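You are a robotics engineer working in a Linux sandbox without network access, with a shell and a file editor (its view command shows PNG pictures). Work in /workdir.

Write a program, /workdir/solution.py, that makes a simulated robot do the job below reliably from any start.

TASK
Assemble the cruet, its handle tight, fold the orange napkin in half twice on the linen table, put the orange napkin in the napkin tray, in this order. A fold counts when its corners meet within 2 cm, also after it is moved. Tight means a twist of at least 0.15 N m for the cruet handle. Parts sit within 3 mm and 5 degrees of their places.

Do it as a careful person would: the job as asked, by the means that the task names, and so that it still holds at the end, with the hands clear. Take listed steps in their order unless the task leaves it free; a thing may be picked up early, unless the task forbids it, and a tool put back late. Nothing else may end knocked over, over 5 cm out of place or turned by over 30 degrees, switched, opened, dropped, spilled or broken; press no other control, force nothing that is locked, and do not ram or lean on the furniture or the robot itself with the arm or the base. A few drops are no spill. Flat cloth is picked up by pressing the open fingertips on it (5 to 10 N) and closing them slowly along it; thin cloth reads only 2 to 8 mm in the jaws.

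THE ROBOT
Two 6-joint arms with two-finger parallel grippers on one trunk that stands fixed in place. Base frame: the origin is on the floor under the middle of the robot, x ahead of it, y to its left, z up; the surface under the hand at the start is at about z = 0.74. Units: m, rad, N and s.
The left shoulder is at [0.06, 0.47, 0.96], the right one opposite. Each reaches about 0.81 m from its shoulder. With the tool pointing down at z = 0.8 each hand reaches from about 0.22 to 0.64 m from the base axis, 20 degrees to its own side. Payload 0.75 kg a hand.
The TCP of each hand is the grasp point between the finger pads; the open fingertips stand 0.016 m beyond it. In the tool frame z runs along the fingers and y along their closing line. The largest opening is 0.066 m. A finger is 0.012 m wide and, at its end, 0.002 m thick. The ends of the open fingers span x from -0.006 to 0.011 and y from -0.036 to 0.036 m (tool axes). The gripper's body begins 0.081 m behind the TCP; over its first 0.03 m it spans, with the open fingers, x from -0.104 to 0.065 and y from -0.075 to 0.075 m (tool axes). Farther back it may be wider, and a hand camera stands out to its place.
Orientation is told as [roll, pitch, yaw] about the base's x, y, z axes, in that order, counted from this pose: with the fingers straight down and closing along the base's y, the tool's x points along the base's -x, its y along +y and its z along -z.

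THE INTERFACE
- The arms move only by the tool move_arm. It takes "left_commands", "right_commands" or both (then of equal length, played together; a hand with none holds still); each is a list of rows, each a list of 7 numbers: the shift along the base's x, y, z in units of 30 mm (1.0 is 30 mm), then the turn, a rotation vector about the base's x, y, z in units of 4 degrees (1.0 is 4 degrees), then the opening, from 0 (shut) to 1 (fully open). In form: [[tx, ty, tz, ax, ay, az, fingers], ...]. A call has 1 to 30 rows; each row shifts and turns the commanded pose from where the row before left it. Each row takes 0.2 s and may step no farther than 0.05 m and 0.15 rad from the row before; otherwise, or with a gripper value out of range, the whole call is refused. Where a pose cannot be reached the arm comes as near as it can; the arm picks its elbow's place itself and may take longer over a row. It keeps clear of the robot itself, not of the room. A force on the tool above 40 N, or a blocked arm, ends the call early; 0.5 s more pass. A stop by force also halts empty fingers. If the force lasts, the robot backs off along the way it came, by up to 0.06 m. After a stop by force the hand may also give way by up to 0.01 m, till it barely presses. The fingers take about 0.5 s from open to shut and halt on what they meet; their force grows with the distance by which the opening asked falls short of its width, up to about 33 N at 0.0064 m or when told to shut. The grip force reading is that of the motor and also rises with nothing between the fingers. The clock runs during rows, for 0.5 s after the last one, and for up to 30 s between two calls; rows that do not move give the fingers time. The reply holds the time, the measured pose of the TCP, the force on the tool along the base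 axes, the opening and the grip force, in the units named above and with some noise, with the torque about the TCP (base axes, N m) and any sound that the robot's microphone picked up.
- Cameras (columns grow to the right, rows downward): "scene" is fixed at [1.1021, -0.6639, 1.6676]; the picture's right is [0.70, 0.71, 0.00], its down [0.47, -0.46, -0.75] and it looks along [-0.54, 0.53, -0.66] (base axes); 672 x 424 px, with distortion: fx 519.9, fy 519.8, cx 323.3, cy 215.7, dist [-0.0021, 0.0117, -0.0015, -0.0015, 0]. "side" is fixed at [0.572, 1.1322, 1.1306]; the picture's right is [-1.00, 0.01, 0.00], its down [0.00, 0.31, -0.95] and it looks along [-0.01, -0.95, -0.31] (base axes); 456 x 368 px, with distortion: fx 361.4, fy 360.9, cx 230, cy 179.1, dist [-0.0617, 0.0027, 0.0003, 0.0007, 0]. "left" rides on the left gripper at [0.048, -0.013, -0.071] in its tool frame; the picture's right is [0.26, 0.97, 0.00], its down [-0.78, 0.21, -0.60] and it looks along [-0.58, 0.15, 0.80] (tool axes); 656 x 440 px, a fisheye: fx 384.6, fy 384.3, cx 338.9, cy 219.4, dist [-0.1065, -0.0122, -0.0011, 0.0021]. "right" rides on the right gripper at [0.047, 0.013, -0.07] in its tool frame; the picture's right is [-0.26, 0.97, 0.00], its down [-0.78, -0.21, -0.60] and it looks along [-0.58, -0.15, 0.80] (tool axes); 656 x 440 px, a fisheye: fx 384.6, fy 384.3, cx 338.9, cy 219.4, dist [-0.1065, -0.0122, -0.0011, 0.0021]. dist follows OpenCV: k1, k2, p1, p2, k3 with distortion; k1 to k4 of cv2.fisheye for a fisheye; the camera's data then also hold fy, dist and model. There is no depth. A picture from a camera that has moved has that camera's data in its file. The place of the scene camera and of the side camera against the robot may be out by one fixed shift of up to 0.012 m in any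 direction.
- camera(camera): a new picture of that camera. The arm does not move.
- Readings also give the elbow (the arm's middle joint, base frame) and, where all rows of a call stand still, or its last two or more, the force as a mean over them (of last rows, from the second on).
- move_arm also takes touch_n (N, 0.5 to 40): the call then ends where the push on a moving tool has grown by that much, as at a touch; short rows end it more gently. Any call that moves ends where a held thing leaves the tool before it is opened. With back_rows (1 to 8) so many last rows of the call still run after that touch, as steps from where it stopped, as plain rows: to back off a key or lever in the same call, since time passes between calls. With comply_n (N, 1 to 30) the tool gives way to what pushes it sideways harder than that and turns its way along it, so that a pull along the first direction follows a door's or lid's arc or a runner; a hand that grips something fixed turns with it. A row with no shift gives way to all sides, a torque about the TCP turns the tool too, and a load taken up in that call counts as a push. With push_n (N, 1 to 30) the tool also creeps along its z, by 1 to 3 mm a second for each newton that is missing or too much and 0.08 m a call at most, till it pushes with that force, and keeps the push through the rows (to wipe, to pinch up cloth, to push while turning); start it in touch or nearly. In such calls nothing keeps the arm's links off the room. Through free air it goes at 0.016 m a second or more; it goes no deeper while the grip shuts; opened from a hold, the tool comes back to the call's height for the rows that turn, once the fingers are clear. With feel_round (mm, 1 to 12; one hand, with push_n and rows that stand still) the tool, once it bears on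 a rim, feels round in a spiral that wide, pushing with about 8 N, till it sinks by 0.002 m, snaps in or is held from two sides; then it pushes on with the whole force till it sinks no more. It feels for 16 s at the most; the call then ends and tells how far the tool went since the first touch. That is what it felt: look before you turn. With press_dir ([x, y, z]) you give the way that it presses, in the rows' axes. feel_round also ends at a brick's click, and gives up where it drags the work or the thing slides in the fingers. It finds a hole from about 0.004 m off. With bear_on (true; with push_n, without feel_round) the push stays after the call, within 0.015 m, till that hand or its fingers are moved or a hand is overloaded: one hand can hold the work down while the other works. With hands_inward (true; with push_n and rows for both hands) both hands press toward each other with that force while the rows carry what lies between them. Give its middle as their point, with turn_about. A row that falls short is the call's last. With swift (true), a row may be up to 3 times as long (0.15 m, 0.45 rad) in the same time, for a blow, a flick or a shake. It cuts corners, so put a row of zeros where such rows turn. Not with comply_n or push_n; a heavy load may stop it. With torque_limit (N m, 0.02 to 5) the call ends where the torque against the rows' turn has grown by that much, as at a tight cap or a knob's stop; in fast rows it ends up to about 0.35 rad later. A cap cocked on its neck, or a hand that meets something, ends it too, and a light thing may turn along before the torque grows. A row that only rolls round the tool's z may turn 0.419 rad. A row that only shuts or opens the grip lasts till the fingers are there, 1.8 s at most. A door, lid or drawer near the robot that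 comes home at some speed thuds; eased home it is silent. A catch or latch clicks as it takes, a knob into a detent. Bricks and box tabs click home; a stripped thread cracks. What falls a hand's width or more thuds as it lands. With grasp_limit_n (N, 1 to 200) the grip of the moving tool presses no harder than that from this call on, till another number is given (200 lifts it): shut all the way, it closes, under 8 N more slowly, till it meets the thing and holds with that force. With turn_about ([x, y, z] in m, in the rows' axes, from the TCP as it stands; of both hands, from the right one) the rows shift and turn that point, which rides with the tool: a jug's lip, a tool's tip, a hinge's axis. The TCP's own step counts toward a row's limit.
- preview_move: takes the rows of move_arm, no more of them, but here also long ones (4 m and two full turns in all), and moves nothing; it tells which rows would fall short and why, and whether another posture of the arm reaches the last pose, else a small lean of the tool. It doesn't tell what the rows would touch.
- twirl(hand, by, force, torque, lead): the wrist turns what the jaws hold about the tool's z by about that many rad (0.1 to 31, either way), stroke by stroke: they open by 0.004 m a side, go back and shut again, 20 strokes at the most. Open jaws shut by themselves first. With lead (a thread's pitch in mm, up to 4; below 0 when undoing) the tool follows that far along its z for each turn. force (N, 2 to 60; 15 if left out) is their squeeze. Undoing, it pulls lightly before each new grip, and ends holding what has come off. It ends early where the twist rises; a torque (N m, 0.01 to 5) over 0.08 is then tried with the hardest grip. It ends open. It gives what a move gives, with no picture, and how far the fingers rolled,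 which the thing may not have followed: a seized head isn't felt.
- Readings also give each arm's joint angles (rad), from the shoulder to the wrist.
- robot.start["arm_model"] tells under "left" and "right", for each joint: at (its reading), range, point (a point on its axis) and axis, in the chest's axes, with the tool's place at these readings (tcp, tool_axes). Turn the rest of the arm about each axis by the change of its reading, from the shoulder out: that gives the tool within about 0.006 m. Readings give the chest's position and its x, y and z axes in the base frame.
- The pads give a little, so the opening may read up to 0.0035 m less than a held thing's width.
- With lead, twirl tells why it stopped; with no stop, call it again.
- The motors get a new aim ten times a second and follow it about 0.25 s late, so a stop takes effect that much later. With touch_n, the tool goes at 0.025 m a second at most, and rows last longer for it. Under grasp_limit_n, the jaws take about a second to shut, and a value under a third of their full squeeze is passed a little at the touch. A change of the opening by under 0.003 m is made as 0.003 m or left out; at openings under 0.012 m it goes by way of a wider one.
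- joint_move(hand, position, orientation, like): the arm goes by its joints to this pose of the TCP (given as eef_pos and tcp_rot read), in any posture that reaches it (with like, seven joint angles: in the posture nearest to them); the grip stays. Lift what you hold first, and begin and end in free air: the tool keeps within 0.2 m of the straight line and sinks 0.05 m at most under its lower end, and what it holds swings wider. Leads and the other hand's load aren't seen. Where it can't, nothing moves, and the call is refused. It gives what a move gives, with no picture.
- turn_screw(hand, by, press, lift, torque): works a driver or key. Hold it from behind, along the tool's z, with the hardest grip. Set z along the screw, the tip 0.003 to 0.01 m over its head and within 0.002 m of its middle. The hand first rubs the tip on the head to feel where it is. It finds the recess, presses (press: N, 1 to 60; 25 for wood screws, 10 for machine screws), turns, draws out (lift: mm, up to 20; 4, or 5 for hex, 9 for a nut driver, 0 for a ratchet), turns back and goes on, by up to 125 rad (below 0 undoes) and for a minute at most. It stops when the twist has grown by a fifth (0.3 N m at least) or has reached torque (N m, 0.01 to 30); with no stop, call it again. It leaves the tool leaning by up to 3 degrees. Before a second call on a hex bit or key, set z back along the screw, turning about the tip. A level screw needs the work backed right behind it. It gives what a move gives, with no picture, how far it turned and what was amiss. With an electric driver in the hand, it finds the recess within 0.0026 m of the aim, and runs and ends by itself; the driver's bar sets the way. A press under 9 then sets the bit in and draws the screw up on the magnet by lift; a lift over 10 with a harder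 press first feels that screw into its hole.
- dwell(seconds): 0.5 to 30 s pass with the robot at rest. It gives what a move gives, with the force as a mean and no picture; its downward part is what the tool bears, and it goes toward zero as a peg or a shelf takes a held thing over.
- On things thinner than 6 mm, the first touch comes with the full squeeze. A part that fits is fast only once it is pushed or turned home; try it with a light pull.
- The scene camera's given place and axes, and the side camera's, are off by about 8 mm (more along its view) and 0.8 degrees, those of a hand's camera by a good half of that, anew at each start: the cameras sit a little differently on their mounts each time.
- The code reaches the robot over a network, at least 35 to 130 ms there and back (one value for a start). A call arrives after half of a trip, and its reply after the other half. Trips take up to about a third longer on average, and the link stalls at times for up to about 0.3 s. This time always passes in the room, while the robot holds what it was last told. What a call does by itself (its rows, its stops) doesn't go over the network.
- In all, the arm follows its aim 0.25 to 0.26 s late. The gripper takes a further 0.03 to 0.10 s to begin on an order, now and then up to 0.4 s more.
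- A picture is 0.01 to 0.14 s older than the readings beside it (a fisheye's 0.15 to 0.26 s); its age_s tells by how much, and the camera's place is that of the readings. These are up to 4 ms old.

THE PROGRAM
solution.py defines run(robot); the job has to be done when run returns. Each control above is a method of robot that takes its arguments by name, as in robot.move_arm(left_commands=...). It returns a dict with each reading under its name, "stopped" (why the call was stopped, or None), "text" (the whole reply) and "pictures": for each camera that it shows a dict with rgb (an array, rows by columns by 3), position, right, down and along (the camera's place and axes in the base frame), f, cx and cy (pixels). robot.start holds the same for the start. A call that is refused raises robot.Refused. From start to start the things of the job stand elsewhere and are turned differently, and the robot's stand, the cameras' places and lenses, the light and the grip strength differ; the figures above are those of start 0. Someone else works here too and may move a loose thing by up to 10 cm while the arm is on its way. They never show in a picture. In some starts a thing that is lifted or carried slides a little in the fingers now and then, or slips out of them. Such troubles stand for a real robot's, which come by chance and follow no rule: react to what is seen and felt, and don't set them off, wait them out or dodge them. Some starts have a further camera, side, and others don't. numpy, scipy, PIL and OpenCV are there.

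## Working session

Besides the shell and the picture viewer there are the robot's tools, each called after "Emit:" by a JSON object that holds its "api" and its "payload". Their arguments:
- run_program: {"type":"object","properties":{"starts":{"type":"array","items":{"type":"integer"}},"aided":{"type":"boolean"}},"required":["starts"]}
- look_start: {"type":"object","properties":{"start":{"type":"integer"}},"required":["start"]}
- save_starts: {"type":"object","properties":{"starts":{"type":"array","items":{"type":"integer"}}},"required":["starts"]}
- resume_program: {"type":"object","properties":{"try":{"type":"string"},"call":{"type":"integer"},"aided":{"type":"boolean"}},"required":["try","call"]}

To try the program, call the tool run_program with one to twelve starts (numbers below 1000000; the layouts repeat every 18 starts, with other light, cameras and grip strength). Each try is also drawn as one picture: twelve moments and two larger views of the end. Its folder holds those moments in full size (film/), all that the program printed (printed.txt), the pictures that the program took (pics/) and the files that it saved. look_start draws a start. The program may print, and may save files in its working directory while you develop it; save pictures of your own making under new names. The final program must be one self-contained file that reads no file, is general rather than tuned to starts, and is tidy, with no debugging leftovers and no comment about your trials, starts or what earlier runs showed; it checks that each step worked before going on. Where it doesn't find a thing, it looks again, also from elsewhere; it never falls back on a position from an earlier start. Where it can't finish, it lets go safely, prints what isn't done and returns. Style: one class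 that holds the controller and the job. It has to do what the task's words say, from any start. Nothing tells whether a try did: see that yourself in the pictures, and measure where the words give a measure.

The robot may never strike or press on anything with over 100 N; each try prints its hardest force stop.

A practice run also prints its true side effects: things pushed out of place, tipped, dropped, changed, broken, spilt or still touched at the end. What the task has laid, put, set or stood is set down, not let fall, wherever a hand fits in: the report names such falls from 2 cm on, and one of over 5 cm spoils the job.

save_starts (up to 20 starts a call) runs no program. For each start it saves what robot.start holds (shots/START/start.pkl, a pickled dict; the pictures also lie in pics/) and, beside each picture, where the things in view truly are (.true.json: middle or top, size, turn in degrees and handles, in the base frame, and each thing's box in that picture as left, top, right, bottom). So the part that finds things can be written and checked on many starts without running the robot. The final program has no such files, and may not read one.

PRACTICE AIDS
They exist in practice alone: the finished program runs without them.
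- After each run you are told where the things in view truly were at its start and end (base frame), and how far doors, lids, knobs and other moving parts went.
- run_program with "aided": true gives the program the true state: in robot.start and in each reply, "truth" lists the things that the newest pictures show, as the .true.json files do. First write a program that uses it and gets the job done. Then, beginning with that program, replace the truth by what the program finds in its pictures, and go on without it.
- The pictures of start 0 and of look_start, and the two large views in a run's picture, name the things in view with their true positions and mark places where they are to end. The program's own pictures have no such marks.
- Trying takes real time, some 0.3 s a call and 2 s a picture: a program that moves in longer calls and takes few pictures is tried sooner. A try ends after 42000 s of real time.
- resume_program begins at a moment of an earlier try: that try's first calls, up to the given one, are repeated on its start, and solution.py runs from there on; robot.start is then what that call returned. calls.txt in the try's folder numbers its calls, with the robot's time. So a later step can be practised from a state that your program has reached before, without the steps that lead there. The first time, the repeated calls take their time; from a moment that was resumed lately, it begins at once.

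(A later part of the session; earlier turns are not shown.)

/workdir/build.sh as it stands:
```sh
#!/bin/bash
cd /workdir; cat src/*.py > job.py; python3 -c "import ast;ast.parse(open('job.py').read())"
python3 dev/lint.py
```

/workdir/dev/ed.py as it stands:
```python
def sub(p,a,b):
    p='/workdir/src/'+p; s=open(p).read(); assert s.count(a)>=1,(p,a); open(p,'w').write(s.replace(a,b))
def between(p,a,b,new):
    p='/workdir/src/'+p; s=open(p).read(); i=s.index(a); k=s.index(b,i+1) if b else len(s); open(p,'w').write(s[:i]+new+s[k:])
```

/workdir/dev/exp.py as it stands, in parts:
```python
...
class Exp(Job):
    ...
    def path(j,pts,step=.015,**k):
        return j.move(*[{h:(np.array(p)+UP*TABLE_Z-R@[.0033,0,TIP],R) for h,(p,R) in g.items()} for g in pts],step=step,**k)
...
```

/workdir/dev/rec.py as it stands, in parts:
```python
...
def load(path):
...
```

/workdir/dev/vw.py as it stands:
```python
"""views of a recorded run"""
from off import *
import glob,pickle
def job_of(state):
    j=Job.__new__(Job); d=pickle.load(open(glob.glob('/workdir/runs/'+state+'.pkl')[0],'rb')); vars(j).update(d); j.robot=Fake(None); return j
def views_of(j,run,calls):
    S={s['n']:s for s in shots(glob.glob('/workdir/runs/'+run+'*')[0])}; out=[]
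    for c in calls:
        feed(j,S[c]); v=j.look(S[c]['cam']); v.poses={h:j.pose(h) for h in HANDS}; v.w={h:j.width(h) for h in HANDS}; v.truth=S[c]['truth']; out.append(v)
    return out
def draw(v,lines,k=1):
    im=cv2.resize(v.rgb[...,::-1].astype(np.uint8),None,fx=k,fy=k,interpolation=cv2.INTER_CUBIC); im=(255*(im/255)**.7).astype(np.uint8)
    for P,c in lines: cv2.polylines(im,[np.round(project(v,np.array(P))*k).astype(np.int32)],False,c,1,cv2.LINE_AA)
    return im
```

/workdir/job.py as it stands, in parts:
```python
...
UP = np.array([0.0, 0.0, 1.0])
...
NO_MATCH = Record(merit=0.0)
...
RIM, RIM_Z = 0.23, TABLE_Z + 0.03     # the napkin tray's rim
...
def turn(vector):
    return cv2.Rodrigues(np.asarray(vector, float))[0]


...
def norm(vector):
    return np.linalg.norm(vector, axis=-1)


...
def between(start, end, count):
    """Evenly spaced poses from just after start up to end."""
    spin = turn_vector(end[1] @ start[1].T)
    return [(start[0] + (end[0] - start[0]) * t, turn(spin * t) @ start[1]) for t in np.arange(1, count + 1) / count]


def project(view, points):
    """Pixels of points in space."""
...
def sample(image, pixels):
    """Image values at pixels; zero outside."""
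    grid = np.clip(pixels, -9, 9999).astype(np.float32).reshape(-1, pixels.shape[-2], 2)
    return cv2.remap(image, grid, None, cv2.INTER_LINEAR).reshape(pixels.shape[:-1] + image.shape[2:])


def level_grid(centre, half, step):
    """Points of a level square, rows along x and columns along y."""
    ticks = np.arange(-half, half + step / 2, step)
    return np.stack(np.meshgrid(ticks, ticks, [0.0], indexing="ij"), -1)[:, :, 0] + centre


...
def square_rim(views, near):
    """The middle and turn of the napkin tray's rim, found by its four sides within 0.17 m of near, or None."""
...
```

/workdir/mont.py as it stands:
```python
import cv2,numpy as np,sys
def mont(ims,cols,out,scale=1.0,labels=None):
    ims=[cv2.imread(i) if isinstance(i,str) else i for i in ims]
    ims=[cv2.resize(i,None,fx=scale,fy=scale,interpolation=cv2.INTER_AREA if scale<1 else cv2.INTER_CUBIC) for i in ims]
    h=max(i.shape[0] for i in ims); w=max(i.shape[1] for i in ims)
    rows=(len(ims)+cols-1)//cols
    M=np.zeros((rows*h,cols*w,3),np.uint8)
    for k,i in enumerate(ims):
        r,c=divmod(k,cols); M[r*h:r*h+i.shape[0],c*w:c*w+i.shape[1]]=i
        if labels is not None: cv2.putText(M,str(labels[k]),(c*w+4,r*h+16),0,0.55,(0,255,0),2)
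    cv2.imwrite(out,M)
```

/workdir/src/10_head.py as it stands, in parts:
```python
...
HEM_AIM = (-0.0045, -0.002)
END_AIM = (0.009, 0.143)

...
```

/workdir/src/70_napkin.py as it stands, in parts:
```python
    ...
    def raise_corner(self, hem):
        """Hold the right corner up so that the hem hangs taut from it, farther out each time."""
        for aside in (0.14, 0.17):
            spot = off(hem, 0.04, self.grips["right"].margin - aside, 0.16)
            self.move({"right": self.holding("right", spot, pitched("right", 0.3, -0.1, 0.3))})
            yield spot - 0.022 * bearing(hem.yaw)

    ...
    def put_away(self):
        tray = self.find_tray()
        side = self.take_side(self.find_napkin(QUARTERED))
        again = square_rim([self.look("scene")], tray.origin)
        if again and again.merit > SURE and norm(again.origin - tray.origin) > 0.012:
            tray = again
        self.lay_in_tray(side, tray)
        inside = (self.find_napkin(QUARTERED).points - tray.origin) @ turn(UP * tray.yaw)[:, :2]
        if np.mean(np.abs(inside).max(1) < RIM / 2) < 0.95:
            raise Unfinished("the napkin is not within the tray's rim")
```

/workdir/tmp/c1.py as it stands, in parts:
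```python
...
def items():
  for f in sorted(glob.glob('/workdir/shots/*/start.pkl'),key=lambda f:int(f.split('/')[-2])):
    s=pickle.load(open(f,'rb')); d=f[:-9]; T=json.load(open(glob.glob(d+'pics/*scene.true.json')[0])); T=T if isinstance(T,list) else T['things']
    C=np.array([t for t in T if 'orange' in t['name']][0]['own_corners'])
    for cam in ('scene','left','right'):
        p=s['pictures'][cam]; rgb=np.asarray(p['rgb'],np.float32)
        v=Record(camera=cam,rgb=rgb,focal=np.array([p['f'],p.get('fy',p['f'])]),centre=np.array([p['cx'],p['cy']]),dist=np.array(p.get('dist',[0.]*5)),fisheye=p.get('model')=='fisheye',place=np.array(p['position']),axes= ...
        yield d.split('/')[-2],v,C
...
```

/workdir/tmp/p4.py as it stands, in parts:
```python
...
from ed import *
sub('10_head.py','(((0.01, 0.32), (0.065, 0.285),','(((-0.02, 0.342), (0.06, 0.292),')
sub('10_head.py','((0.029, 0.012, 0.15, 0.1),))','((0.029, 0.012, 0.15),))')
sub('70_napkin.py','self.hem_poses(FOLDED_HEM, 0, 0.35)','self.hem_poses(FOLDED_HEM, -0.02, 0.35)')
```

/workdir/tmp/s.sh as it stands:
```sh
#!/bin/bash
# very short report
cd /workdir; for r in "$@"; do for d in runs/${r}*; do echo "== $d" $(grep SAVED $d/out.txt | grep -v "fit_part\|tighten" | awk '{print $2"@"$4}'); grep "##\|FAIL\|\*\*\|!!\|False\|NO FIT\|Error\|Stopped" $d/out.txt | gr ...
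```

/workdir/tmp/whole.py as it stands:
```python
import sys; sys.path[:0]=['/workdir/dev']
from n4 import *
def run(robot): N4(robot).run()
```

Emit:
{"api": "resume_program", "payload": {"try": "204_start54", "call": 54, "aided": true}}

```text
start 54: the program ran to its end; ended at 140 s after 49 calls; force stops 0; side effects: dinner napkin is still touched; picture: runs/205_start54/film.png
truly, at the start (base frame, m): salt pot middle [0.355, -0.272, 0.775], turned -90.0 degrees; pepper pot middle [0.355, -0.342, 0.775], turned -90.0 degrees; oregano pot middle [0.433, -0.45, 0.775], turned -90.0 degrees; mustard pot middle [0.352, -0.418, 0.775], turned -90.0 degrees; cruet column middle [0.5, -0.45, 0.771], turned -90.0 degrees; cruet handle middle [0.55, -0.42, 0.764], turned -90.0 degrees; orange napkin middle [0.452, 0.001, 0.741], its own corners [[0.273, 0.178, 0.741], [0.278, -0.178, 0.741], [0.629, -0.172, 0.741], [0.625, 0.174, 0.741]], 98% lying open; linen table top [0.545, -0.02, 0.74], turned -90.0 degrees; napkin tray top [0.445, 0.32, 0.745], turned -90.0 degrees; cruet stand middle [0.489, -0.324, 0.783], turned -90.0 degrees; cruet tray middle [0.445, -0.36, 0.746], turned -90.0 degrees; napkin tray middle [0.445, 0.32, 0.755], turned -90.0 degrees
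truly, at the end (base frame, m): salt pot middle [0.355, -0.272, 0.775], turned -90.0 degrees; pepper pot middle [0.355, -0.342, 0.775], turned -90.0 degrees; oregano pot middle [0.433, -0.45, 0.775], turned -90.0 degrees; mustard pot middle [0.352, -0.418, 0.775], turned -90.0 degrees; cruet column middle [0.5, -0.45, 0.771], turned -90.0 degrees; cruet handle middle [0.55, -0.42, 0.764], turned -90.0 degrees; orange napkin middle [0.449, -0.116, 0.939], its own corners [[0.302, -0.009, 1.109], [0.58, -0.228, 1.115], [0.59, -0.224, 0.762], [0.304, -0.02, 0.763]], 6% lying open; linen table top [0.545, -0.02, 0.74], turned -90.0 degrees; napkin tray top [0.445, 0.32, 0.745], turned -90.0 degrees; cruet stand middle [0.489, -0.324, 0.783], turned -90.0 degrees; cruet tray middle [0.445, -0.36, 0.746], turned -90.0 degrees
```

Emit:
{"api": "resume_program", "payload": {"try": "204_start54", "call": 54, "aided": true}}

```text
start 54: the program ran to its end; ended at 144 s after 50 calls; force stops 0; side effects: dinner napkin is still touched; picture: runs/206_start54/film.png
truly, at the start (base frame, m): salt pot middle [0.355, -0.272, 0.775], turned -90.0 degrees; pepper pot middle [0.355, -0.342, 0.775], turned -90.0 degrees; oregano pot middle [0.433, -0.45, 0.775], turned -90.0 degrees; mustard pot middle [0.352, -0.418, 0.775], turned -90.0 degrees; cruet column middle [0.5, -0.45, 0.771], turned -90.0 degrees; cruet handle middle [0.55, -0.42, 0.764], turned -90.0 degrees; orange napkin middle [0.452, 0.001, 0.741], its own corners [[0.273, 0.178, 0.741], [0.278, -0.178, 0.741], [0.629, -0.172, 0.741], [0.625, 0.174, 0.741]], 98% lying open; linen table top [0.545, -0.02, 0.74], turned -90.0 degrees; napkin tray top [0.445, 0.32, 0.745], turned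 -90.0 degrees; cruet stand middle [0.489, -0.324, 0.783], turned -90.0 degrees; cruet tray middle [0.445, -0.36, 0.746], turned -90.0 degrees; napkin tray middle [0.445, 0.32, 0.755], turned -90.0 degrees
truly, at the end (base frame, m): salt pot middle [0.355, -0.272, 0.775], turned -90.0 degrees; pepper pot middle [0.355, -0.342, 0.775], turned -90.0 degrees; oregano pot middle [0.433, -0.45, 0.775], turned -90.0 degrees; mustard pot middle [0.352, -0.418, 0.775], turned -90.0 degrees; cruet column middle [0.5, -0.45, 0.771], turned -90.0 degrees; cruet handle middle [0.55, -0.42, 0.764], turned -90.0 degrees; orange napkin middle [0.448, -0.116, 0.939], its own corners [[0.3, -0.01, 1.109], [0.577, -0.227, 1.115], [0.59, -0.224, 0.762], [0.303, -0.025, 0.761]], 6% lying open; linen table top [0.545, -0.02, 0.74], turned -90.0 degrees; napkin tray top [0.445, 0.32, 0.745], turned -90.0 degrees; cruet stand middle [0.489, -0.324, 0.783], turned -90.0 degrees; cruet tray middle [0.445, -0.36, 0.746], turned -90.0 degrees
```

```bash
cd /workdir; cut -c1-170 runs/205*/out.txt runs/206*/out.txt | grep -v SAVED
```

```text
[62] found [[360,176],[356,-174],[704,-172],[706,146]] size [381,356] yaw -0.05 fill 0.88 err [4,6,3,5]
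[65] unmoved 0.006 0.99
[71] shut w[18,152] l 
[75] fit 1.12 moved [-7,-1] -75 true 1[3,0]
[80] margin 17 moved 9 tip [25,25,8] 1[13,6,25]
[81] shut w[18,16] r 1[9,1,-27]
[88] fit 1.09 moved [7,4] -25 true 0[3,0]
[93] margin 23 moved -9 tip [24,-24,7] 0[14,6,22]
[94] shut w[16,16] l 0[19,0,-27]
span 326 w[14,16] l 0[10,2,-24] r 1[11,1,-27]
[62] found [[360,176],[356,-174],[702,-170],[706,146]] size [383,356] yaw -0.04 fill 0.87 err [4,6,5,5]
[65] unmoved 0.007 0.99
[71] shut w[18,152] l 
[75] fit 1.13 moved [-6,-1] -75 true 1[2,1]
[80] margin 18 moved 9 tip [25,25,8] 1[13,6,26]
[81] shut w[17,16] r 1[9,1,-28]
[89] fit 1.05 moved [-21,-31] 100 true 0[3,1]
[94] margin 26 moved -10 tip [25,-24,8] 0[15,9,20]
[95] shut w[17,14] l 0[29,-4,-23]
span 318 w[17,16] l 0[16,-1,-26] r 1[11,1,-27]
```

```bash
cd /workdir && python3 - <<'E'
import sys; sys.path[:0]=['dev']
from ed import *
sub('70_napkin.py','for aside in (0.14, 0.17):','for aside in (0.147, 0.175):')
sub('10_head.py','END_AIM = (0.009, 0.143)','END_AIM = (0.008, 0.146)')
E
./build.sh
for d in runs/18[69]* runs/20[014]*; do echo $d $(grep -A1 "## tray" $d/out.txt | tail -1 | sed 's/^[^]]*]//') $(grep "## tray" $d/out.txt | sed 's/.*gap/gap/') $(grep "## fold2" $d/out.txt | sed 's/.*top/top2/'); done | cut -c6- | grep gap; tail -16 runs/204_start56/out.txt | cut -c1-170; rm -f tmp/m.png; python3 tmp/pick.py 3 0.7 204_start56:190r,210s,218l
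```

```text
186_start31 [[-92,-71,-24],[86,-67,-24],[80,97,-4],[-83,97,-1]] gap 16 top 40 top2 22
186_start32 [[79,-84,-24],[89,92,-24],[-79,101,-25],[-98,-73,-24]] gap 12 top 24 top2 15
186_start35 [[-92,-83,-20],[85,-86,-24],[84,91,-24],[-84,93,-19]] gap 8 top 22 top2 19
186_start36 [[-89,-77,-23],[82,-77,-23],[74,96,2],[-89,94,-10]] gap 24 top 33 top2 25
186_start37 [[-86,-90,-21],[92,-87,-24],[84,90,-24],[-81,85,-25]] gap 17 top 25 top2 18
186_start38 [[-94,-95,-14],[82,-90,-24],[70,87,-24],[-94,80,-25]] gap 10 top 23 top2 19
186_start39 [[87,-74,-22],[83,112,-24],[-75,111,-20],[-88,-64,-24]] gap 19 top 29 top2 20
189_start33 [[-84,-82,-23],[93,-82,-24],[89,95,-24],[-81,95,-22]] gap 14 top 24 top2 13
189_start40 [[-83,-87,-21],[97,-83,-21],[86,94,-24],[-81,90,-20]] gap 7 top 19 top2 18
189_start41 [[-92,-88,-15],[82,-85,-24],[75,92,-24],[-92,86,-25]] gap 15 top 25 top2 20
189_start42 [[-85,-87,-18],[91,-83,-24],[83,94,-24],[-88,86,-25]] gap 18 top 26 top2 27
189_start43 [[-89,-80,-24],[89,-74,-24],[79,103,-24],[-78,89,-7]] gap 12 top 26 top2 15
189_start44 [[77,-89,-24],[80,88,-24],[-87,97,-23],[-100,-80,-23]] gap 12 top 27 top2 18
189_start45 [[85,-92,-24],[86,85,-24],[-76,92,-14],[-92,-84,-22]] gap 23 top 26 top2 17
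189_start46 [[81,-85,-24],[81,92,-24],[-83,94,-16],[-96,-81,-24]] gap 13 top 26 top2 19
200_start47 [[-87,-86,-15],[94,-83,-20],[76,99,-24],[-77,90,-14]] gap 18 top 26 top2 21
200_start48 [[86,-74,-20],[77,99,-24],[-80,102,-11],[-93,-73,-10]] gap 14 top 25 top2 18
200_start49 [[-88,-86,-9],[90,-73,-22],[75,95,-11],[-97,89,-25]] gap 15 top 26 top2 19
200_start50 [[89,-84,-24],[91,93,-24],[-79,98,-20],[-88,-78,-18]] gap 9 top 23 top2 19
200_start52 [[-98,-86,-11],[97,-84,-24],[89,73,-22],[-80,86,-9]] gap 29 top 28 top2 25
200_start53 [[83,-87,-22],[86,91,-24],[-81,95,-18],[-94,-80,-22]] gap 8 top 24 top2 17
200_start54 [[-90,-80,-24],[92,-77,-21],[70,107,-16],[-86,89,-9]] gap 26 top 25 top2 20
201_start41 [[77,-90,-22],[82,77,-9],[-85,92,-15],[-101,-83,-11]] gap 10 top 24 top2 17
201_start47 [[-82,-80,-9],[90,-83,-22],[95,87,-11],[-76,96,-25]] gap 15 top 24 top2 17
201_start50 [[-94,-81,-16],[101,-75,-20],[90,83,-22],[-79,91,-12]] gap 26 top 24 top2 19
201_start51 [[82,-87,-22],[92,83,-11],[-80,100,-16],[-97,-75,-16]] gap 8 top 20 top2 16
201_start54 [[-90,-74,-15],[85,-73,-24],[80,103,-24],[-82,101,-14]] gap 18 top 27 top2 21
204_start50 [[87,-86,-22],[86,94,-24],[-77,97,-13],[-94,-78,-23]] gap 8 top 24 top2 18
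204_start52 [[83,-84,-22],[76,97,-14],[-78,97,-4],[-97,-72,-13]] gap 15 top 30 top2 20
204_start56 [[64,-96,-16],[67,79,2],[-86,98,-21],[-111,-76,-18]] gap 9 top 45 top2 16
204_start57 [[88,-89,-20],[89,86,-24],[-76,97,-19],[-92,-79,-13]] gap 11 top 26 top2 20
[178] found [[368,54],[324,-120],[514,-154],[538,20]] size [203,188] yaw -0.21 fill 0.93 err [4]
[181] tray 0.7 [467,315,770] 89 ('[445,320,755]', -90.0)
[187] found [[368,54],[324,-118],[514,-154],[538,20]] size [203,186] yaw -0.2 fill 0.94 err [4]
[190] unmoved 0.055 0.94
[196] shut w[397,90] r 
[197] ## held3 3-2[1,-5] 0-2[6,-3] 1-2[-4,-2] z [4,2,1,4] gap 10 top 23
[202] margin 24 moved -29 tip [28,-85,8]
[203] shut w[26,90] l 
[205] drop w[26,90] r  at[-121,125,20] 
[210] ## held4 3-2[-1,0] 0-2[5,1] 1-2[-4,-2] z [4,1,1,4] gap 10 top 32
SAVED held4 call 210
[213] drop w[23,505] l  at[-140,490,15] 
[218] ## tray 3-2[-4,-1] 0-2[1,0] 1-2[-4,1] z [14,7,6,12] gap 9 top 45
[0.445, 0.32, 0.755] [[64,-96,-16],[67,79,2],[-86,98,-21],[-111,-76,-18]]
[224] found [[420,422],[392,244],[576,256],[610,410]] size [200,197] yaw -0.14 fill 0.85 err [43]
The cruet is assembled and the folded napkin lies in its tray.
```

View /workdir/tmp/m.png

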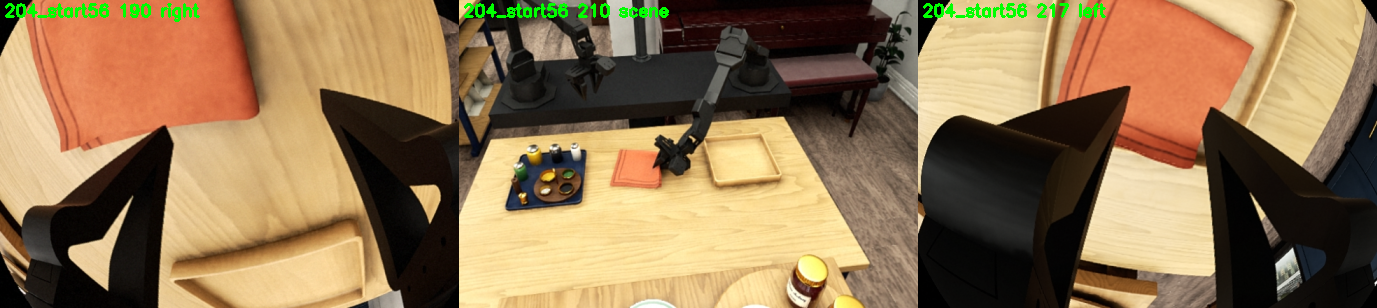

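```bash
cd /workdir && grep -H "\] tray " runs/1[4-9]*/out.txt runs/20*/out.txt | sed 's/runs.//;s/_start/:/;s/.out.txt.*tray//;s/,770//;s/(.*//' | sort -k2 -n | tr '\n' ';' | cut -c1-900; cat > tmp/ty.py <<'E'
import sys,re; sys.path[:0]=['/workdir/dev','/workdir']
from vw import *
from mont import mont
j=job_of('204_start56/fold2'); V=views_of(j,'204_start56',[180,181]); print(j.scene_error)
sq=lambda c:np.array([[1,1,0],[1,-1,0],[-1,-1,0],[-1,1,0],[1,1,0]])*RIM/2+c
dense=lambda P:np.vstack([np.linspace(a,b,12) for a,b in zip(P,P[1:])])
for W in ([V[0]],[V[1]],V): print(square_rim(W,np.array([.45,.3,RIM_Z])))
mont([draw(v,[(dense(sq([.445,.32,.77])),(0,255,0)),(dense(sq([.467,.315,.77])),(0,0,255))]) for v in V],2,'/workdir/tmp/m.png',1,['',''])
E
rm tmp/m.png; python3 tmp/ty.py; head -1 runs/204_start56/out.txt
```

```text
204:56 0.7 [467,315] 89 ;154:25 0.71 [439,323] 91 ;170:28 0.71 [449,325] 91 ;189:46 0.71 [447,313] 91 ;154:20 0.74 [447,317] 89 ;154:28 0.74 [449,323] 91 ;178:20 0.74 [447,315] 89 ;189:42 0.74 [441,321] 91 ;143:20 0.75 [447,315] 89 ;178:28 0.75 [451,323] 91 ;186:36 0.75 [444,321] 93 ;186:37 0.75 [441,319] 89 ;189:43 0.76 [449,317] 91 ;186:39 0.78 [443,313] 89 ;189:41 0.78 [449,313] 91 ;201:51 0.78 [445,317] 89 ;200:50 0.79 [441,315] 89 ;204:50 0.79 [443,317] 89 ;140:15 0.8 [442,317] 87 ;171:20 0.8 [447,317] 89 ;189:33 0.8 [441,327] 91 ;189:44 0.8 [445,325] 89 ;200:49 0.8 [453,317] 91 ;201:41 0.81 [447,315] 89 ;142:23 0.82 [443,317] 89 ;189:40 0.82 [445,317] 89 ;201:50 0.82 [445,317] 89 ;142:34 0.83 [449,307] 91 ;141:11 0.84 [491,320] 91 ;186:31 0.84 [445,321] 91 ;186:32 0.84 [443,315] 89 ;154:24 0.85 [443,321] 91 ;189:45 0.86 [443,321] 89 ;142:19 0.87 [441,325] 91 ;142:21 0.87 [441,317] 
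[-0.0  0.0  0.0 -0.0 -0.0 -0.0]
namespace(merit=np.float64(0.9083840707545876), yaw=np.float64(1.5533430342749532), origin=array([ 0.5,  0.3,  0.8]))
namespace(merit=np.float64(0.5430718743632531), yaw=np.float64(1.4835298641951802), origin=array([ 0.4,  0.3,  0.8]))
namespace(merit=np.float64(0.6976498089847478), yaw=np.float64(1.5533430342749532), origin=array([ 0.5,  0.3,  0.8]))
calib 1.0 [ 0.6 -0.   0.4  0.1 -3.2 -2. ] [-0.5 -0.1 -0.3 -0.3  1.3  2.3] [('s', 4), ('l', 3), ('r', 4), ('l', 1), ('r', 6), ('l', 3), ('r', 7), ('l', 1), ('r', 7), ('l', 3), ('r', 2), ('l', 2), ('r', 1)]
```

View /workdir/tmp/m.png

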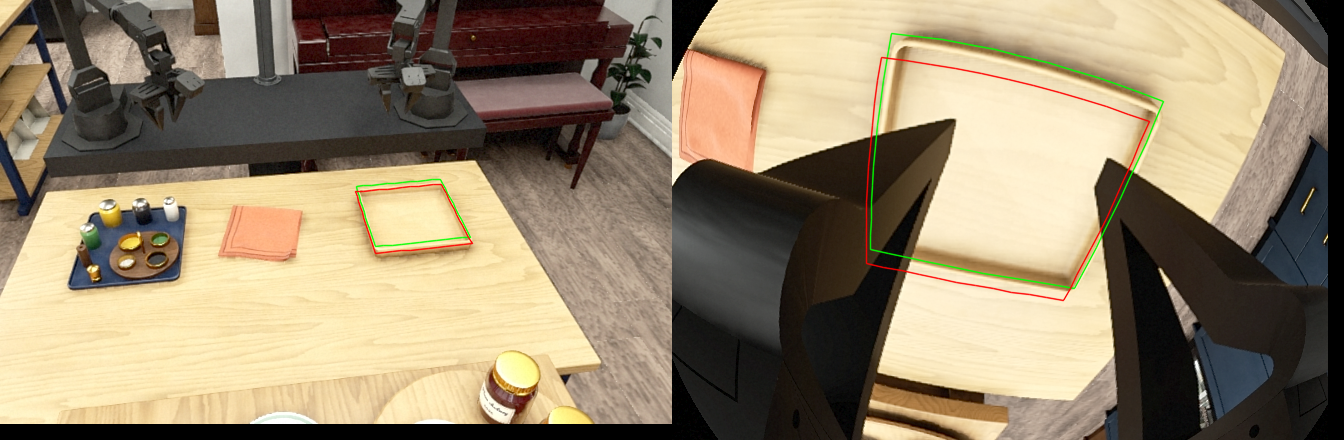

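```bash
cd /workdir && cat > tmp/ty0.py <<'E'
import sys,re; sys.path[:0]=['/workdir/dev','/workdir']
from vw import *
D={}
for d in sorted(glob.glob('runs/1[4-9]*')+glob.glob('runs/20*'))[::-1]:
    try: T=open(d+'/out.txt').read()
    except Exception: continue
    m=re.search(r"\[(\d+)\] tray \S+ \S+ \S+ \('(\S+)'",T)
    if not m or d[9:] in D or 'SAVED fold2' not in T: continue
    n=int(m[1]); h=re.search(r'SAVED held4 call (\d+)',T)
    try: j=job_of(d[5:]+'/fold2'); V=views_of(j,d[5:],[n-1,n]+([int(h[1])] if h else []))
    except Exception as e: print(d,'skip',e); continue
    for v in V: del v.rgb,v.truth
    D[d[9:]]=(V,np.array(eval(m[2]))/1e3)
pickle.dump(D,open('tmp/ty.pkl','wb')); print(len(D))
E
python3 tmp/ty0.py; cat > tmp/ty1.py <<'E'
import sys,pickle; sys.path[:0]=['/workdir']
from job import *
R=[]
for n,(V,t) in pickle.load(open('tmp/ty.pkl','rb')).items():
    r=[square_rim(W,np.array([.45,.3,RIM_Z])) for W in (V[:2],V[-1:])]
    R.append([v for x in r for v in ([*(x.origin-t)[:2]*1e3,np.degrees(x.yaw)-90,x.merit*100] if x else [np.nan]*4)])
R=np.array(R); np.set_printoptions(precision=0,suppress=True)
for f in (np.nanmean,np.nanstd,np.nanmin,np.nanmax): print(f.__name__,f(R,0))
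E
python3 tmp/ty1.py; python3 - <<'E'
import sys; sys.path[:0]=['dev']
from ed import *
between('20_geom.py','def square_rim','        sides = []','''def square_rim(views, near):
    """The napkin tray's middle and turn, found by the top and foot of its four sides within 0.17 m of near, or None."""
    step, best = 0.002, NO_MATCH
    half = round(RIM / 2 / step)
    for yaw in np.radians(np.arange(45, 135, 2)):
        grid = level_grid(np.zeros(3), RIM / 2 + 0.17, step) @ turn(UP * yaw).T + near
        levels = [(view, project(view, grid - depth * UP)) for view in views for depth in (0, 0.026)]
        lights = [np.log(sample(view.image, pixels).sum(-1) + 30) for view, pixels in levels]
        shown = [sample(view.free, pixels) > 0.99 for view, pixels in levels]
''')
E
./build.sh; time python3 tmp/ty1.py
```

```text
39
nanmean [-1. -1.  0. 83.  7.  1.  0. 88.]
nanstd [5. 4. 1. 7. 8. 7. 1. 7.]
nanmin [ -8. -13.  -3.  70.  -6. -13.  -3.  64.]
nanmax [22. 11.  3. 98. 46. 15.  3. 98.]
nanmean [-2.  0. -0. 80.  5. -0. -1. 78.]
nanstd [5. 4. 1. 5. 5. 4. 1. 7.]
nanmin [-12.  -7.  -3.  64.  -4.  -7.  -5.  53.]
nanmax [10. 13.  1. 92. 14. 13.  3. 90.]
real	1m29.351s
user	1m26.852s
sys	0m2.623s
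```

```bash
cd /workdir && python3 - <<'E'
import sys; sys.path[:0]=['dev']
from ed import *
sub('70_napkin.py','norm(again.origin - tray.origin) > 0.012','norm(again.origin - tray.origin) > 0.025')
E
./build.sh; cp tmp/whole.py solution.py
```

```text
(no output)
```

Emit:
{"api": "run_program", "payload": {"starts": [55,58,59,60,61,62,63,64], "aided": true}}

```text
start 55: the program ran to its end; ended at 686 s after 441 calls; force stops 0; side effects: none; picture: runs/207_start55/film.png
truly, at the start (base frame, m): salt pot middle [0.355, -0.272, 0.775], turned -90.0 degrees; pepper pot middle [0.355, -0.342, 0.775], turned -90.0 degrees; oregano pot middle [0.433, -0.45, 0.775], turned -90.0 degrees; mustard pot middle [0.352, -0.418, 0.775], turned -90.0 degrees; cruet column middle [0.5, -0.45, 0.771], turned -90.0 degrees; cruet handle middle [0.55, -0.42, 0.764], turned -90.0 degrees; orange napkin middle [0.421, -0.033, 0.741], its own corners [[0.259, 0.16, 0.741], [0.232, -0.195, 0.741], [0.582, -0.221, 0.741], [0.609, 0.124, 0.741]], 98% lying open; linen table top [0.545, -0.02, 0.74], turned -90.0 degrees; napkin tray top [0.445, 0.32, 0.745], turned -90.0 degrees; cruet tray middle [0.445, -0.36, 0.746], turned -90.0 degrees; cruet stand middle [0.489, -0.324, 0.783], turned -90.0 degrees; napkin tray middle [0.445, 0.32, 0.755], turned -90.0 degrees
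truly, at the end (base frame, m): salt pot middle [0.52, -0.357, 0.787], turned -153.0 degrees; pepper pot middle [0.524, -0.291, 0.787], turned -109.0 degrees; oregano pot middle [0.457, -0.288, 0.787], turned -107.0 degrees; mustard pot middle [0.455, -0.354, 0.787], turned -67.0 degrees; cruet column middle [0.489, -0.323, 0.783], turned -94.0 degrees; cruet handle middle [0.489, -0.323, 0.831], turned -58.0 degrees; orange napkin middle [0.45, 0.317, 0.748], its own corners [[0.548, 0.248, 0.749], [0.528, 0.229, 0.747], [0.532, 0.23, 0.746], [0.533, 0.237, 0.75]], 26% lying open; linen table top [0.545, -0.02, 0.74], turned -90.0 degrees; napkin tray top [0.445, 0.32, 0.745], turned -90.0 degrees; napkin tray middle [0.445, 0.32, 0.755], turned -90.0 degrees; cruet tray middle [0.446, -0.359, 0.746], turned -90.0 degrees; cruet stand middle [0.489, -0.323, 0.783], turned -92.0 degrees

start 58: the program ran to its end; ended at 847 s after 559 calls; force stops 1, the hardest at 40 N; side effects: none; picture: runs/207_start58/film.png
truly, at the start (base frame, m): salt pot middle [0.355, -0.272, 0.775], turned -90.0 degrees; pepper pot middle [0.355, -0.342, 0.775], turned -90.0 degrees; oregano pot middle [0.433, -0.45, 0.775], turned -90.0 degrees; mustard pot middle [0.352, -0.418, 0.775], turned -90.0 degrees; cruet column middle [0.5, -0.45, 0.771], turned -90.0 degrees; cruet handle middle [0.55, -0.42, 0.764], turned -90.0 degrees; orange napkin middle [0.414, -0.021, 0.741], its own corners [[0.21, 0.126, 0.741], [0.27, -0.224, 0.741], [0.616, -0.164, 0.741], [0.558, 0.178, 0.741]], 98% lying open; linen table top [0.545, -0.02, 0.74], turned -90.0 degrees; napkin tray top [0.445, 0.32, 0.745], turned -90.0 degrees; cruet tray middle [0.445,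 -0.36, 0.746], turned -90.0 degrees; cruet stand middle [0.489, -0.324, 0.783], turned -90.0 degrees; napkin tray middle [0.445, 0.32, 0.755], turned -90.0 degrees
truly, at the end (base frame, m): salt pot middle [0.528, -0.351, 0.787], turned -144.0 degrees; pepper pot middle [0.527, -0.285, 0.787], turned -108.0 degrees; oregano pot middle [0.46, -0.287, 0.787], turned -106.0 degrees; mustard pot middle [0.463, -0.353, 0.787], turned -62.0 degrees; cruet column middle [0.495, -0.32, 0.783], turned -100.0 degrees; cruet handle middle [0.494, -0.319, 0.831], turned -61.0 degrees; orange napkin middle [0.43, 0.344, 0.752], its own corners [[0.549, 0.288, 0.748], [0.493, 0.269, 0.747], [0.506, 0.269, 0.746], [0.469, 0.252, 0.754]], 26% lying open; linen table top [0.545, -0.02, 0.74], turned -90.0 degrees; napkin tray top [0.445, 0.32, 0.745], turned -90.0 degrees; napkin tray middle [0.445, 0.32, 0.755], turned -90.0 degrees; cruet tray middle [0.446, -0.358, 0.746], turned -90.0 degrees; cruet stand middle [0.494, -0.319, 0.783], turned -88.0 degrees

start 59: the program ran to its end; ended at 767 s after 472 calls; force stops 0; side effects: none; picture: runs/207_start59/film.png
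truly, at the start (base frame, m): salt pot middle [0.355, -0.272, 0.775], turned -90.0 degrees; pepper pot middle [0.355, -0.342, 0.775], turned -90.0 degrees; oregano pot middle [0.433, -0.45, 0.775], turned -90.0 degrees; mustard pot middle [0.352, -0.418, 0.775], turned -90.0 degrees; cruet column middle [0.5, -0.45, 0.771], turned -90.0 degrees; cruet handle middle [0.55, -0.42, 0.764], turned -90.0 degrees; orange napkin middle [0.481, -0.031, 0.741], its own corners [[0.296, 0.14, 0.741], [0.313, -0.215, 0.741], [0.664, -0.198, 0.741], [0.648, 0.149, 0.741]], 98% lying open; linen table top [0.545, -0.02, 0.74], turned -90.0 degrees; napkin tray top [0.445, 0.32, 0.745], turned -90.0 degrees; cruet tray middle [0.445, -0.36, 0.746], turned -90.0 degrees; cruet stand middle [0.489, -0.324, 0.783], turned -90.0 degrees
truly, at the end (base frame, m): salt pot middle [0.518, -0.364, 0.787], turned -154.0 degrees; pepper pot middle [0.524, -0.298, 0.787], turned -116.0 degrees; oregano pot middle [0.457, -0.291, 0.787], turned -115.0 degrees; mustard pot middle [0.452, -0.358, 0.787], turned -70.0 degrees; cruet column middle [0.488, -0.328, 0.783], turned -102.0 degrees; cruet handle middle [0.487, -0.328, 0.831], turned -57.0 degrees; orange napkin middle [0.44, 0.329, 0.749], its own corners [[0.543, 0.27, 0.75], [0.524, 0.252, 0.746], [0.532, 0.255, 0.746], [0.528, 0.25, 0.747]], 26% lying open; linen table top [0.545, -0.02, 0.74], turned -90.0 degrees; napkin tray top [0.445, 0.32, 0.745], turned -90.0 degrees; napkin tray middle [0.445, 0.32, 0.755], turned -90.0 degrees; cruet tray middle [0.446, -0.36, 0.746], turned -90.0 degrees; cruet stand middle [0.487, -0.328, 0.783], turned -96.0 degrees

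start 60: the program ran to its end; ended at 906 s after 564 calls; force stops 0; side effects: none; picture: runs/207_start60/film.png
truly, at the start (base frame, m): salt pot middle [0.355, -0.272, 0.775], turned -90.0 degrees; pepper pot middle [0.355, -0.342, 0.775], turned -90.0 degrees; oregano pot middle [0.433, -0.45, 0.775], turned -90.0 degrees; mustard pot middle [0.352, -0.418, 0.775], turned -90.0 degrees; cruet column middle [0.5, -0.45, 0.771], turned -90.0 degrees; cruet handle middle [0.55, -0.42, 0.764], turned -90.0 degrees; orange napkin middle [0.513, -0.011, 0.741], its own corners [[0.324, 0.155, 0.741], [0.35, -0.2, 0.741], [0.7, -0.173, 0.741], [0.675, 0.173, 0.741]], 98% lying open; linen table top [0.545, -0.02, 0.74], turned -90.0 degrees; napkin tray top [0.445, 0.32, 0.745], turned -90.0 degrees; cruet stand middle [0.489, -0.324, 0.783], turned -90.0 degrees; cruet tray middle [0.445, -0.36, 0.746], turned -90.0 degrees; napkin tray middle [0.445, 0.32, 0.755], turned -90.0 degrees
truly, at the end (base frame, m): salt pot middle [0.522, -0.366, 0.787], turned -154.0 degrees; pepper pot middle [0.529, -0.299, 0.787], turned -116.0 degrees; oregano pot middle [0.463, -0.292, 0.787], turned -107.0 degrees; mustard pot middle [0.456, -0.359, 0.787], turned -72.0 degrees; cruet column middle [0.492, -0.329, 0.783], turned -100.0 degrees; cruet handle middle [0.492, -0.328, 0.831], turned -73.0 degrees; orange napkin middle [0.449, 0.311, 0.748], its own corners [[0.54, 0.23, 0.748], [0.531, 0.226, 0.747], [0.535, 0.226, 0.746], [0.523, 0.22, 0.75]], 27% lying open; linen table top [0.545, -0.02, 0.74], turned -90.0 degrees; napkin tray top [0.445, 0.32, 0.745], turned -90.0 degrees; napkin tray middle [0.445, 0.32, 0.755], turned -90.0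 degrees; cruet tray middle [0.448, -0.36, 0.746], turned -91.0 degrees; cruet stand middle [0.492, -0.328, 0.783], turned -96.0 degrees

start 61: the program ran to its end; ended at 718 s after 451 calls; force stops 0; side effects: none; picture: runs/207_start61/film.png
truly, at the start (base frame, m): salt pot middle [0.355, -0.272, 0.775], turned -90.0 degrees; pepper pot middle [0.355, -0.342, 0.775], turned -90.0 degrees; oregano pot middle [0.433, -0.45, 0.775], turned -90.0 degrees; mustard pot middle [0.352, -0.418, 0.775], turned -90.0 degrees; cruet column middle [0.5, -0.45, 0.771], turned -90.0 degrees; cruet handle middle [0.55, -0.42, 0.764], turned -90.0 degrees; orange napkin middle [0.495, 0.005, 0.741], its own corners [[0.323, 0.189, 0.741], [0.314, -0.167, 0.741], [0.665, -0.175, 0.741], [0.675, 0.172, 0.741]], 98% lying open; linen table top [0.545, -0.02, 0.74], turned -90.0 degrees; napkin tray top [0.445, 0.32, 0.745], turned -90.0 degrees; cruet stand middle [0.489, -0.324, 0.783], turned -90.0 degrees; cruet tray middle [0.445, -0.36, 0.746], turned -90.0 degrees; napkin tray middle [0.445, 0.32, 0.755], turned -90.0 degrees
truly, at the end (base frame, m): salt pot middle [0.513, -0.357, 0.787], turned -156.0 degrees; pepper pot middle [0.52, -0.291, 0.787], turned -118.0 degrees; oregano pot middle [0.454, -0.283, 0.787], turned -111.0 degrees; mustard pot middle [0.448, -0.349, 0.787], turned -73.0 degrees; cruet column middle [0.484, -0.32, 0.783], turned -97.0 degrees; cruet handle middle [0.484, -0.32, 0.831], turned -57.0 degrees; orange napkin middle [0.444, 0.318, 0.747], its own corners [[0.53, 0.238, 0.748], [0.526, 0.23, 0.747], [0.527, 0.229, 0.746], [0.522, 0.235, 0.749]], 25% lying open; linen table top [0.545, -0.02,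 0.74], turned -90.0 degrees; napkin tray top [0.445, 0.32, 0.745], turned -90.0 degrees; napkin tray middle [0.445, 0.32, 0.755], turned -90.0 degrees; cruet tray middle [0.446, -0.359, 0.746], turned -90.0 degrees; cruet stand middle [0.484, -0.32, 0.783], turned -96.0 degrees

start 62: the program ran to its end; ended at 775 s after 510 calls; force stops 0; side effects: none; picture: runs/207_start62/film.png
truly, at the start (base frame, m): salt pot middle [0.355, -0.272, 0.775], turned -90.0 degrees; pepper pot middle [0.355, -0.342, 0.775], turned -90.0 degrees; oregano pot middle [0.433, -0.45, 0.775], turned -90.0 degrees; mustard pot middle [0.352, -0.418, 0.775], turned -90.0 degrees; cruet column middle [0.5, -0.45, 0.771], turned -90.0 degrees; cruet handle middle [0.55, -0.42, 0.764], turned -90.0 degrees; orange napkin middle [0.472, -0.046, 0.741], its own corners [[0.296, 0.134, 0.741], [0.296, -0.222, 0.741], [0.647, -0.221, 0.741], [0.647, 0.126, 0.741]], 97% lying open; linen table top [0.545, -0.02, 0.74], turned -90.0 degrees; napkin tray top [0.445, 0.32, 0.745], turned -90.0 degrees; cruet tray middle [0.445, -0.36, 0.746], turned -90.0 degrees; cruet stand middle [0.489, -0.324, 0.783], turned -90.0 degrees; napkin tray middle [0.445, 0.32, 0.755], turned -90.0 degrees
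truly, at the end (base frame, m): salt pot middle [0.521, -0.362, 0.787], turned -154.0 degrees; pepper pot middle [0.526, -0.295, 0.787], turned -114.0 degrees; oregano pot middle [0.46, -0.291, 0.787], turned -109.0 degrees; mustard pot middle [0.455, -0.358, 0.787], turned -69.0 degrees; cruet column middle [0.49, -0.327, 0.783], turned -100.0 degrees; cruet handle middle [0.49, -0.326, 0.831], turned -62.0 degrees; orange napkin middle [0.441, 0.319, 0.749], its own corners [[0.526, 0.232, 0.751], [0.528, 0.244, 0.746], [0.503, 0.235, 0.746], [0.521, 0.231, 0.75]], 26% lying open; linen table top [0.545, -0.02, 0.74], turned -90.0 degrees; napkin tray top [0.445, 0.32, 0.745], turned -90.0 degrees; napkin tray middle [0.445, 0.32, 0.755], turned -90.0 degrees; cruet tray middle [0.447, -0.36, 0.746], turned -90.0 degrees; cruet stand middle [0.49, -0.326, 0.783], turned -94.0 degrees

start 63: the program ran to its end; ended at 833 s after 525 calls; force stops 0; side effects: none; picture: runs/207_start63/film.png
truly, at the start (base frame, m): salt pot middle [0.355, -0.272, 0.775], turned -90.0 degrees; pepper pot middle [0.355, -0.342, 0.775], turned -90.0 degrees; oregano pot middle [0.433, -0.45, 0.775], turned -90.0 degrees; mustard pot middle [0.352, -0.418, 0.775], turned -90.0 degrees; cruet column middle [0.5, -0.45, 0.771], turned -90.0 degrees; cruet handle middle [0.55, -0.42, 0.764], turned -90.0 degrees; orange napkin middle [0.502, -0.036, 0.741], its own corners [[0.314, 0.132, 0.741], [0.338, -0.223, 0.741], [0.688, -0.2, 0.741], [0.666, 0.146, 0.741]], 97% lying open; linen table top [0.545, -0.02, 0.74], turned -90.0 degrees; napkin tray top [0.445, 0.32, 0.745], turned -90.0 degrees; cruet tray middle [0.445, -0.36, 0.746], turned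 -90.0 degrees; cruet stand middle [0.489, -0.324, 0.783], turned -90.0 degrees
truly, at the end (base frame, m): salt pot middle [0.522, -0.354, 0.787], turned -151.0 degrees; pepper pot middle [0.523, -0.288, 0.787], turned -111.0 degrees; oregano pot middle [0.456, -0.288, 0.787], turned -103.0 degrees; mustard pot middle [0.457, -0.354, 0.787], turned -63.0 degrees; cruet column middle [0.489, -0.321, 0.783], turned -94.0 degrees; cruet handle middle [0.49, -0.321, 0.831], turned -124.0 degrees; orange napkin middle [0.501, -0.048, 0.741], its own corners [[0.311, -0.009, 0.741], [0.591, -0.22, 0.742], [0.596, -0.223, 0.741], [0.308, -0.016, 0.741]], 51% lying open; linen table top [0.545, -0.02, 0.74], turned -90.0 degrees; napkin tray top [0.445, 0.32, 0.745], turned -90.0 degrees; napkin tray middle [0.445, 0.32, 0.755], turned -90.0 degrees; cruet tray middle [0.447, -0.358, 0.746], turned -90.0 degrees; cruet stand middle [0.49, -0.321, 0.783], turned -90.0 degrees

start 64: the program ran to its end; ended at 656 s after 426 calls; force stops 0; side effects: none; picture: runs/207_start64/film.png
truly, at the start (base frame, m): salt pot middle [0.355, -0.272, 0.775], turned -90.0 degrees; pepper pot middle [0.355, -0.342, 0.775], turned -90.0 degrees; oregano pot middle [0.433, -0.45, 0.775], turned -90.0 degrees; mustard pot middle [0.352, -0.418, 0.775], turned -90.0 degrees; cruet column middle [0.5, -0.45, 0.771], turned -90.0 degrees; cruet handle middle [0.55, -0.42, 0.764], turned -90.0 degrees; orange napkin middle [0.39, -0.033, 0.741], its own corners [[0.222, 0.154, 0.741], [0.206, -0.201, 0.741], [0.557, -0.216, 0.741], [0.573, 0.131, 0.741]], 98% lying open; linen table top [0.545, -0.02, 0.74], turned -90.0 degrees; napkin tray top [0.445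, 0.32, 0.745], turned -90.0 degrees; cruet tray middle [0.445, -0.36, 0.746], turned -90.0 degrees; cruet stand middle [0.489, -0.324, 0.783], turned -90.0 degrees; napkin tray middle [0.445, 0.32, 0.755], turned -90.0 degrees
truly, at the end (base frame, m): salt pot middle [0.52, -0.356, 0.787], turned -151.0 degrees; pepper pot middle [0.521, -0.29, 0.787], turned -111.0 degrees; oregano pot middle [0.455, -0.29, 0.787], turned -105.0 degrees; mustard pot middle [0.454, -0.356, 0.787], turned -66.0 degrees; cruet column middle [0.488, -0.323, 0.783], turned -92.0 degrees; cruet handle middle [0.488, -0.323, 0.831], turned -60.0 degrees; orange napkin middle [0.44, 0.319, 0.748], its own corners [[0.532, 0.24, 0.748], [0.518, 0.23, 0.747], [0.52, 0.229, 0.746], [0.52, 0.237, 0.749]], 26% lying open; linen table top [0.545, -0.02, 0.74], turned -90.0 degrees; napkin tray top [0.445, 0.32, 0.745], turned -90.0 degrees; napkin tray middle [0.445, 0.32, 0.755], turned -90.0 degrees; cruet tray middle [0.446, -0.359, 0.746], turned -90.0 degrees; cruet stand middle [0.488, -0.323, 0.783], turned -91.0 degrees
```

```bash
cd /workdir; SKIP=creep tmp/s.sh 207; python3 tmp/g2.py 207
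```

```text
== runs/207_start55 cruet@242 take@267 two@300 hang@309 fold1@325 pair@357 held2@371 fold2@388 held4@424
[325] ## fold1 0-3[-7,-5] 1-2[-1,-3] z [1,1,1,1] gap 9 top 9
[388] ## fold2 span 0.120 3-2[3,6] 0-2[13,13] 1-2[-5,-5] z [6,1,1,5] gap 26 top 25
[432] ## tray 3-2[1,7] 0-2[16,18] 1-2[-4,-1] z [9,7,6,10] gap 28 top 25
== runs/207_start58 cruet@288 take@315 two@349 hang@357 fold1@373 pair@407 held2@423 pair@465 held2@481 fold2@499 held4@536
  ** [47] stopped in row 8 (right hand): the force on the tool changed by as much as was asked; the commanded pose now l
[47-48] is_down column 0.755 -> False 
  ** [60] stopped in row 6 (right hand): the force on the tool changed by as much as was asked; the commanded pose now l
[60-61] is_down column 0.755 -> False 
  ** [72] stopped in row 5 (right hand): the force on the tool changed by as much as was asked; the commanded pose now l
[72-73] is_down column 0.756 -> False 
  ** [117] stopped in row 5 (right hand): the held thing left the tool; the commanded pose is now the measured one
[116-118] insert salt -> False (-165.2 73.3 90.3)
[129-129] sits salt -> False seen(-175.5 78.5 -12.7) true(-175.5 78.9 -12) tilt0
[111-129] fit_part salt -> False 
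[373] ## fold1 0-3[-4,-3] 1-2[17,2] z [1,2,1,1] gap 18 top 17
[430] FAIL set_down the napkin's layers have parted
== runs/207_start59 cruet@270 take@297 two@327 hang@336 fold1@352 pair@384 held2@400 fold2@418 held4@455
[352] ## fold1 0-3[-5,-2] 1-2[0,-1] z [1,2,1,1] gap 5 top 5
[418] ## fold2 span 0.132 3-2[-1,-3] 0-2[11,15] 1-2[-8,-6] z [5,1,1,3] gap 28 top 21
[463] ## tray 3-2[-4,-5] 0-2[11,15] 1-2[-8,-3] z [10,6,6,7] gap 26 top 28
== runs/207_start60 cruet@354 take@381 two@412 hang@421 fold1@437 pair@475 held2@491 fold2@509 held4@547
[437] ## fold1 0-3[-6,-4] 1-2[1,-2] z [1,1,1,1] gap 7 top 7
  ** [472] OOR meet the robot's body
[509] ## fold2 span 0.131 3-2[-6,-13] 0-2[6,0] 1-2[-5,-2] z [2,2,1,5] gap 18 top 21
[555] ## tray 3-2[-12,-6] 0-2[5,4] 1-2[-4,0] z [8,7,6,10] gap 20 top 23
== runs/207_start61 cruet@248 take@275 two@305 hang@312 fold1@328 pair@365 held2@379 fold2@396 held4@434
[328] ## fold1 0-3[-5,-2] 1-2[-1,0] z [1,2,1,1] gap 5 top 5
[396] ## fold2 span 0.126 3-2[-2,-2] 0-2[1,3] 1-2[-2,-2] z [3,1,1,4] gap 6 top 18
[442] ## tray 3-2[-5,6] 0-2[3,9] 1-2[-1,1] z [8,7,6,9] gap 10 top 20
== runs/207_start62 cruet@264 take@308 two@339 hang@348 fold1@364 pair@424 held2@438 fold2@455 held4@493
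[364] ## fold1 0-3[-1,-2] 1-2[4,4] z [1,2,1,1] gap 5 top 10
[455] ## fold2 span 0.134 3-2[-5,-12] 0-2[-4,-12] 1-2[-7,3] z [4,2,1,5] gap 15 top 17
[501] ## tray 3-2[18,-4] 0-2[23,-3] 1-2[25,9] z [11,6,6,10] gap 27 top 32
== runs/207_start63 cruet@405 take@445 two@479 hang@486 fold1@502
  ** [110] stopped in row 5 (right hand): the held thing left the tool; the commanded pose is now the measured one
[109-111] insert oregano -> False (-22.8 -158.5 84.6)
[120-120] sits oregano -> False seen(-20.5 -161.6 -13.3) true(-23.7 -160.3 -12) tilt0
[104-120] fit_part oregano -> False 
  ** [145] stopped in row 6 (right hand): the held thing left the tool; the commanded pose is now the measured one
[144-146] insert mustard -> False (-82.2 -45 88.3)
[155-155] sits mustard -> False seen(-107.4 -51.6 -11.2) true(-107.7 -50.7 -12) tilt0
[139-155] fit_part mustard -> False 
[182-270] insert handle -> False (1.9 0.9 10.6)
  ** [272] stopped in row 10 (right hand): the force on the tool changed by as much as was asked; the commanded pose now
[281-281] sits handle -> False seen(68.7 -98.5 -68.1) true(66 -97 -67) tilt0
[177-281] fit_part handle -> False 
== runs/207_start64 cruet@227 take@253 two@285 hang@292 fold1@308 pair@341 held2@355 fold2@372 held4@409
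  ** [246] OOR: row 21 (row 21: joint 2 at its end (1 is at the shoulder); sho right OOR: row 21 (row 21: joint 2 at its
[308] ## fold1 0-3[-3,1] 1-2[0,2] z [2,1,1,1] gap 3 top 5
[372] ## fold2 span 0.117 3-2[4,8] 0-2[11,10] 1-2[-4,-2] z [4,1,1,4] gap 19 top 20
[417] ## tray 3-2[0,8] 0-2[12,11] 1-2[-2,1] z [8,7,6,9] gap 17 top 26
run      fold1(strip) scoopw| lifted  | traced       | 3 traced | shut(tool x,z) | drop | final T | span gap
20755    5   -7   81|   -6   13 |   -8   12    6 |   19   -3   23 |  -21   -4 |  -19   -3 |   10    7 | 0.120 28 m 26 moved 0
20758    3   -4  104|  nan  nan |   -8   17    0 |   47    6    1 |  -18   15 |  -24    7 |   12   20 | 0.121 88 m 27 moved 13
20759    2   -5   25|   -9   22 |  -10   17    3 |   13   -5   27 |  -23    4 |  -23    8 |   12   18 | 0.132 26 m 25 moved 0
20760    4   -6   22|   -1    3 |  -10   13    8 |   20   -4   23 |  -22   -8 |  -18   -5 |   12   13 | 0.131 20 m 27 moved 9
20761    2   -5   78|   -2    1 |   -4    4    4 |   16   -2   26 |   -2    0 |   -1    1 |    3    5 | 0.126 10 m 22 moved 7
20762    2   -1   63|    1    0 |   -2    2    1 |   18    2   27 |   -4   -1 |   -3    1 |    1    0 | 0.134 27 m 17 moved 9
20764   -1   -3   61|   -2   -1 |   -2    1    4 |   17  -12   21 |   -9   -4 |   -7   -2 |    7    2 | 0.117 17 m 27 moved 0
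mean     2   -4   -3    6   -6    9    4   21   -3   21  -14    0  -14    1    8    9
sd       2    2    3    8    3    6    3   11    5    8    8    7    9    5    4    7
```

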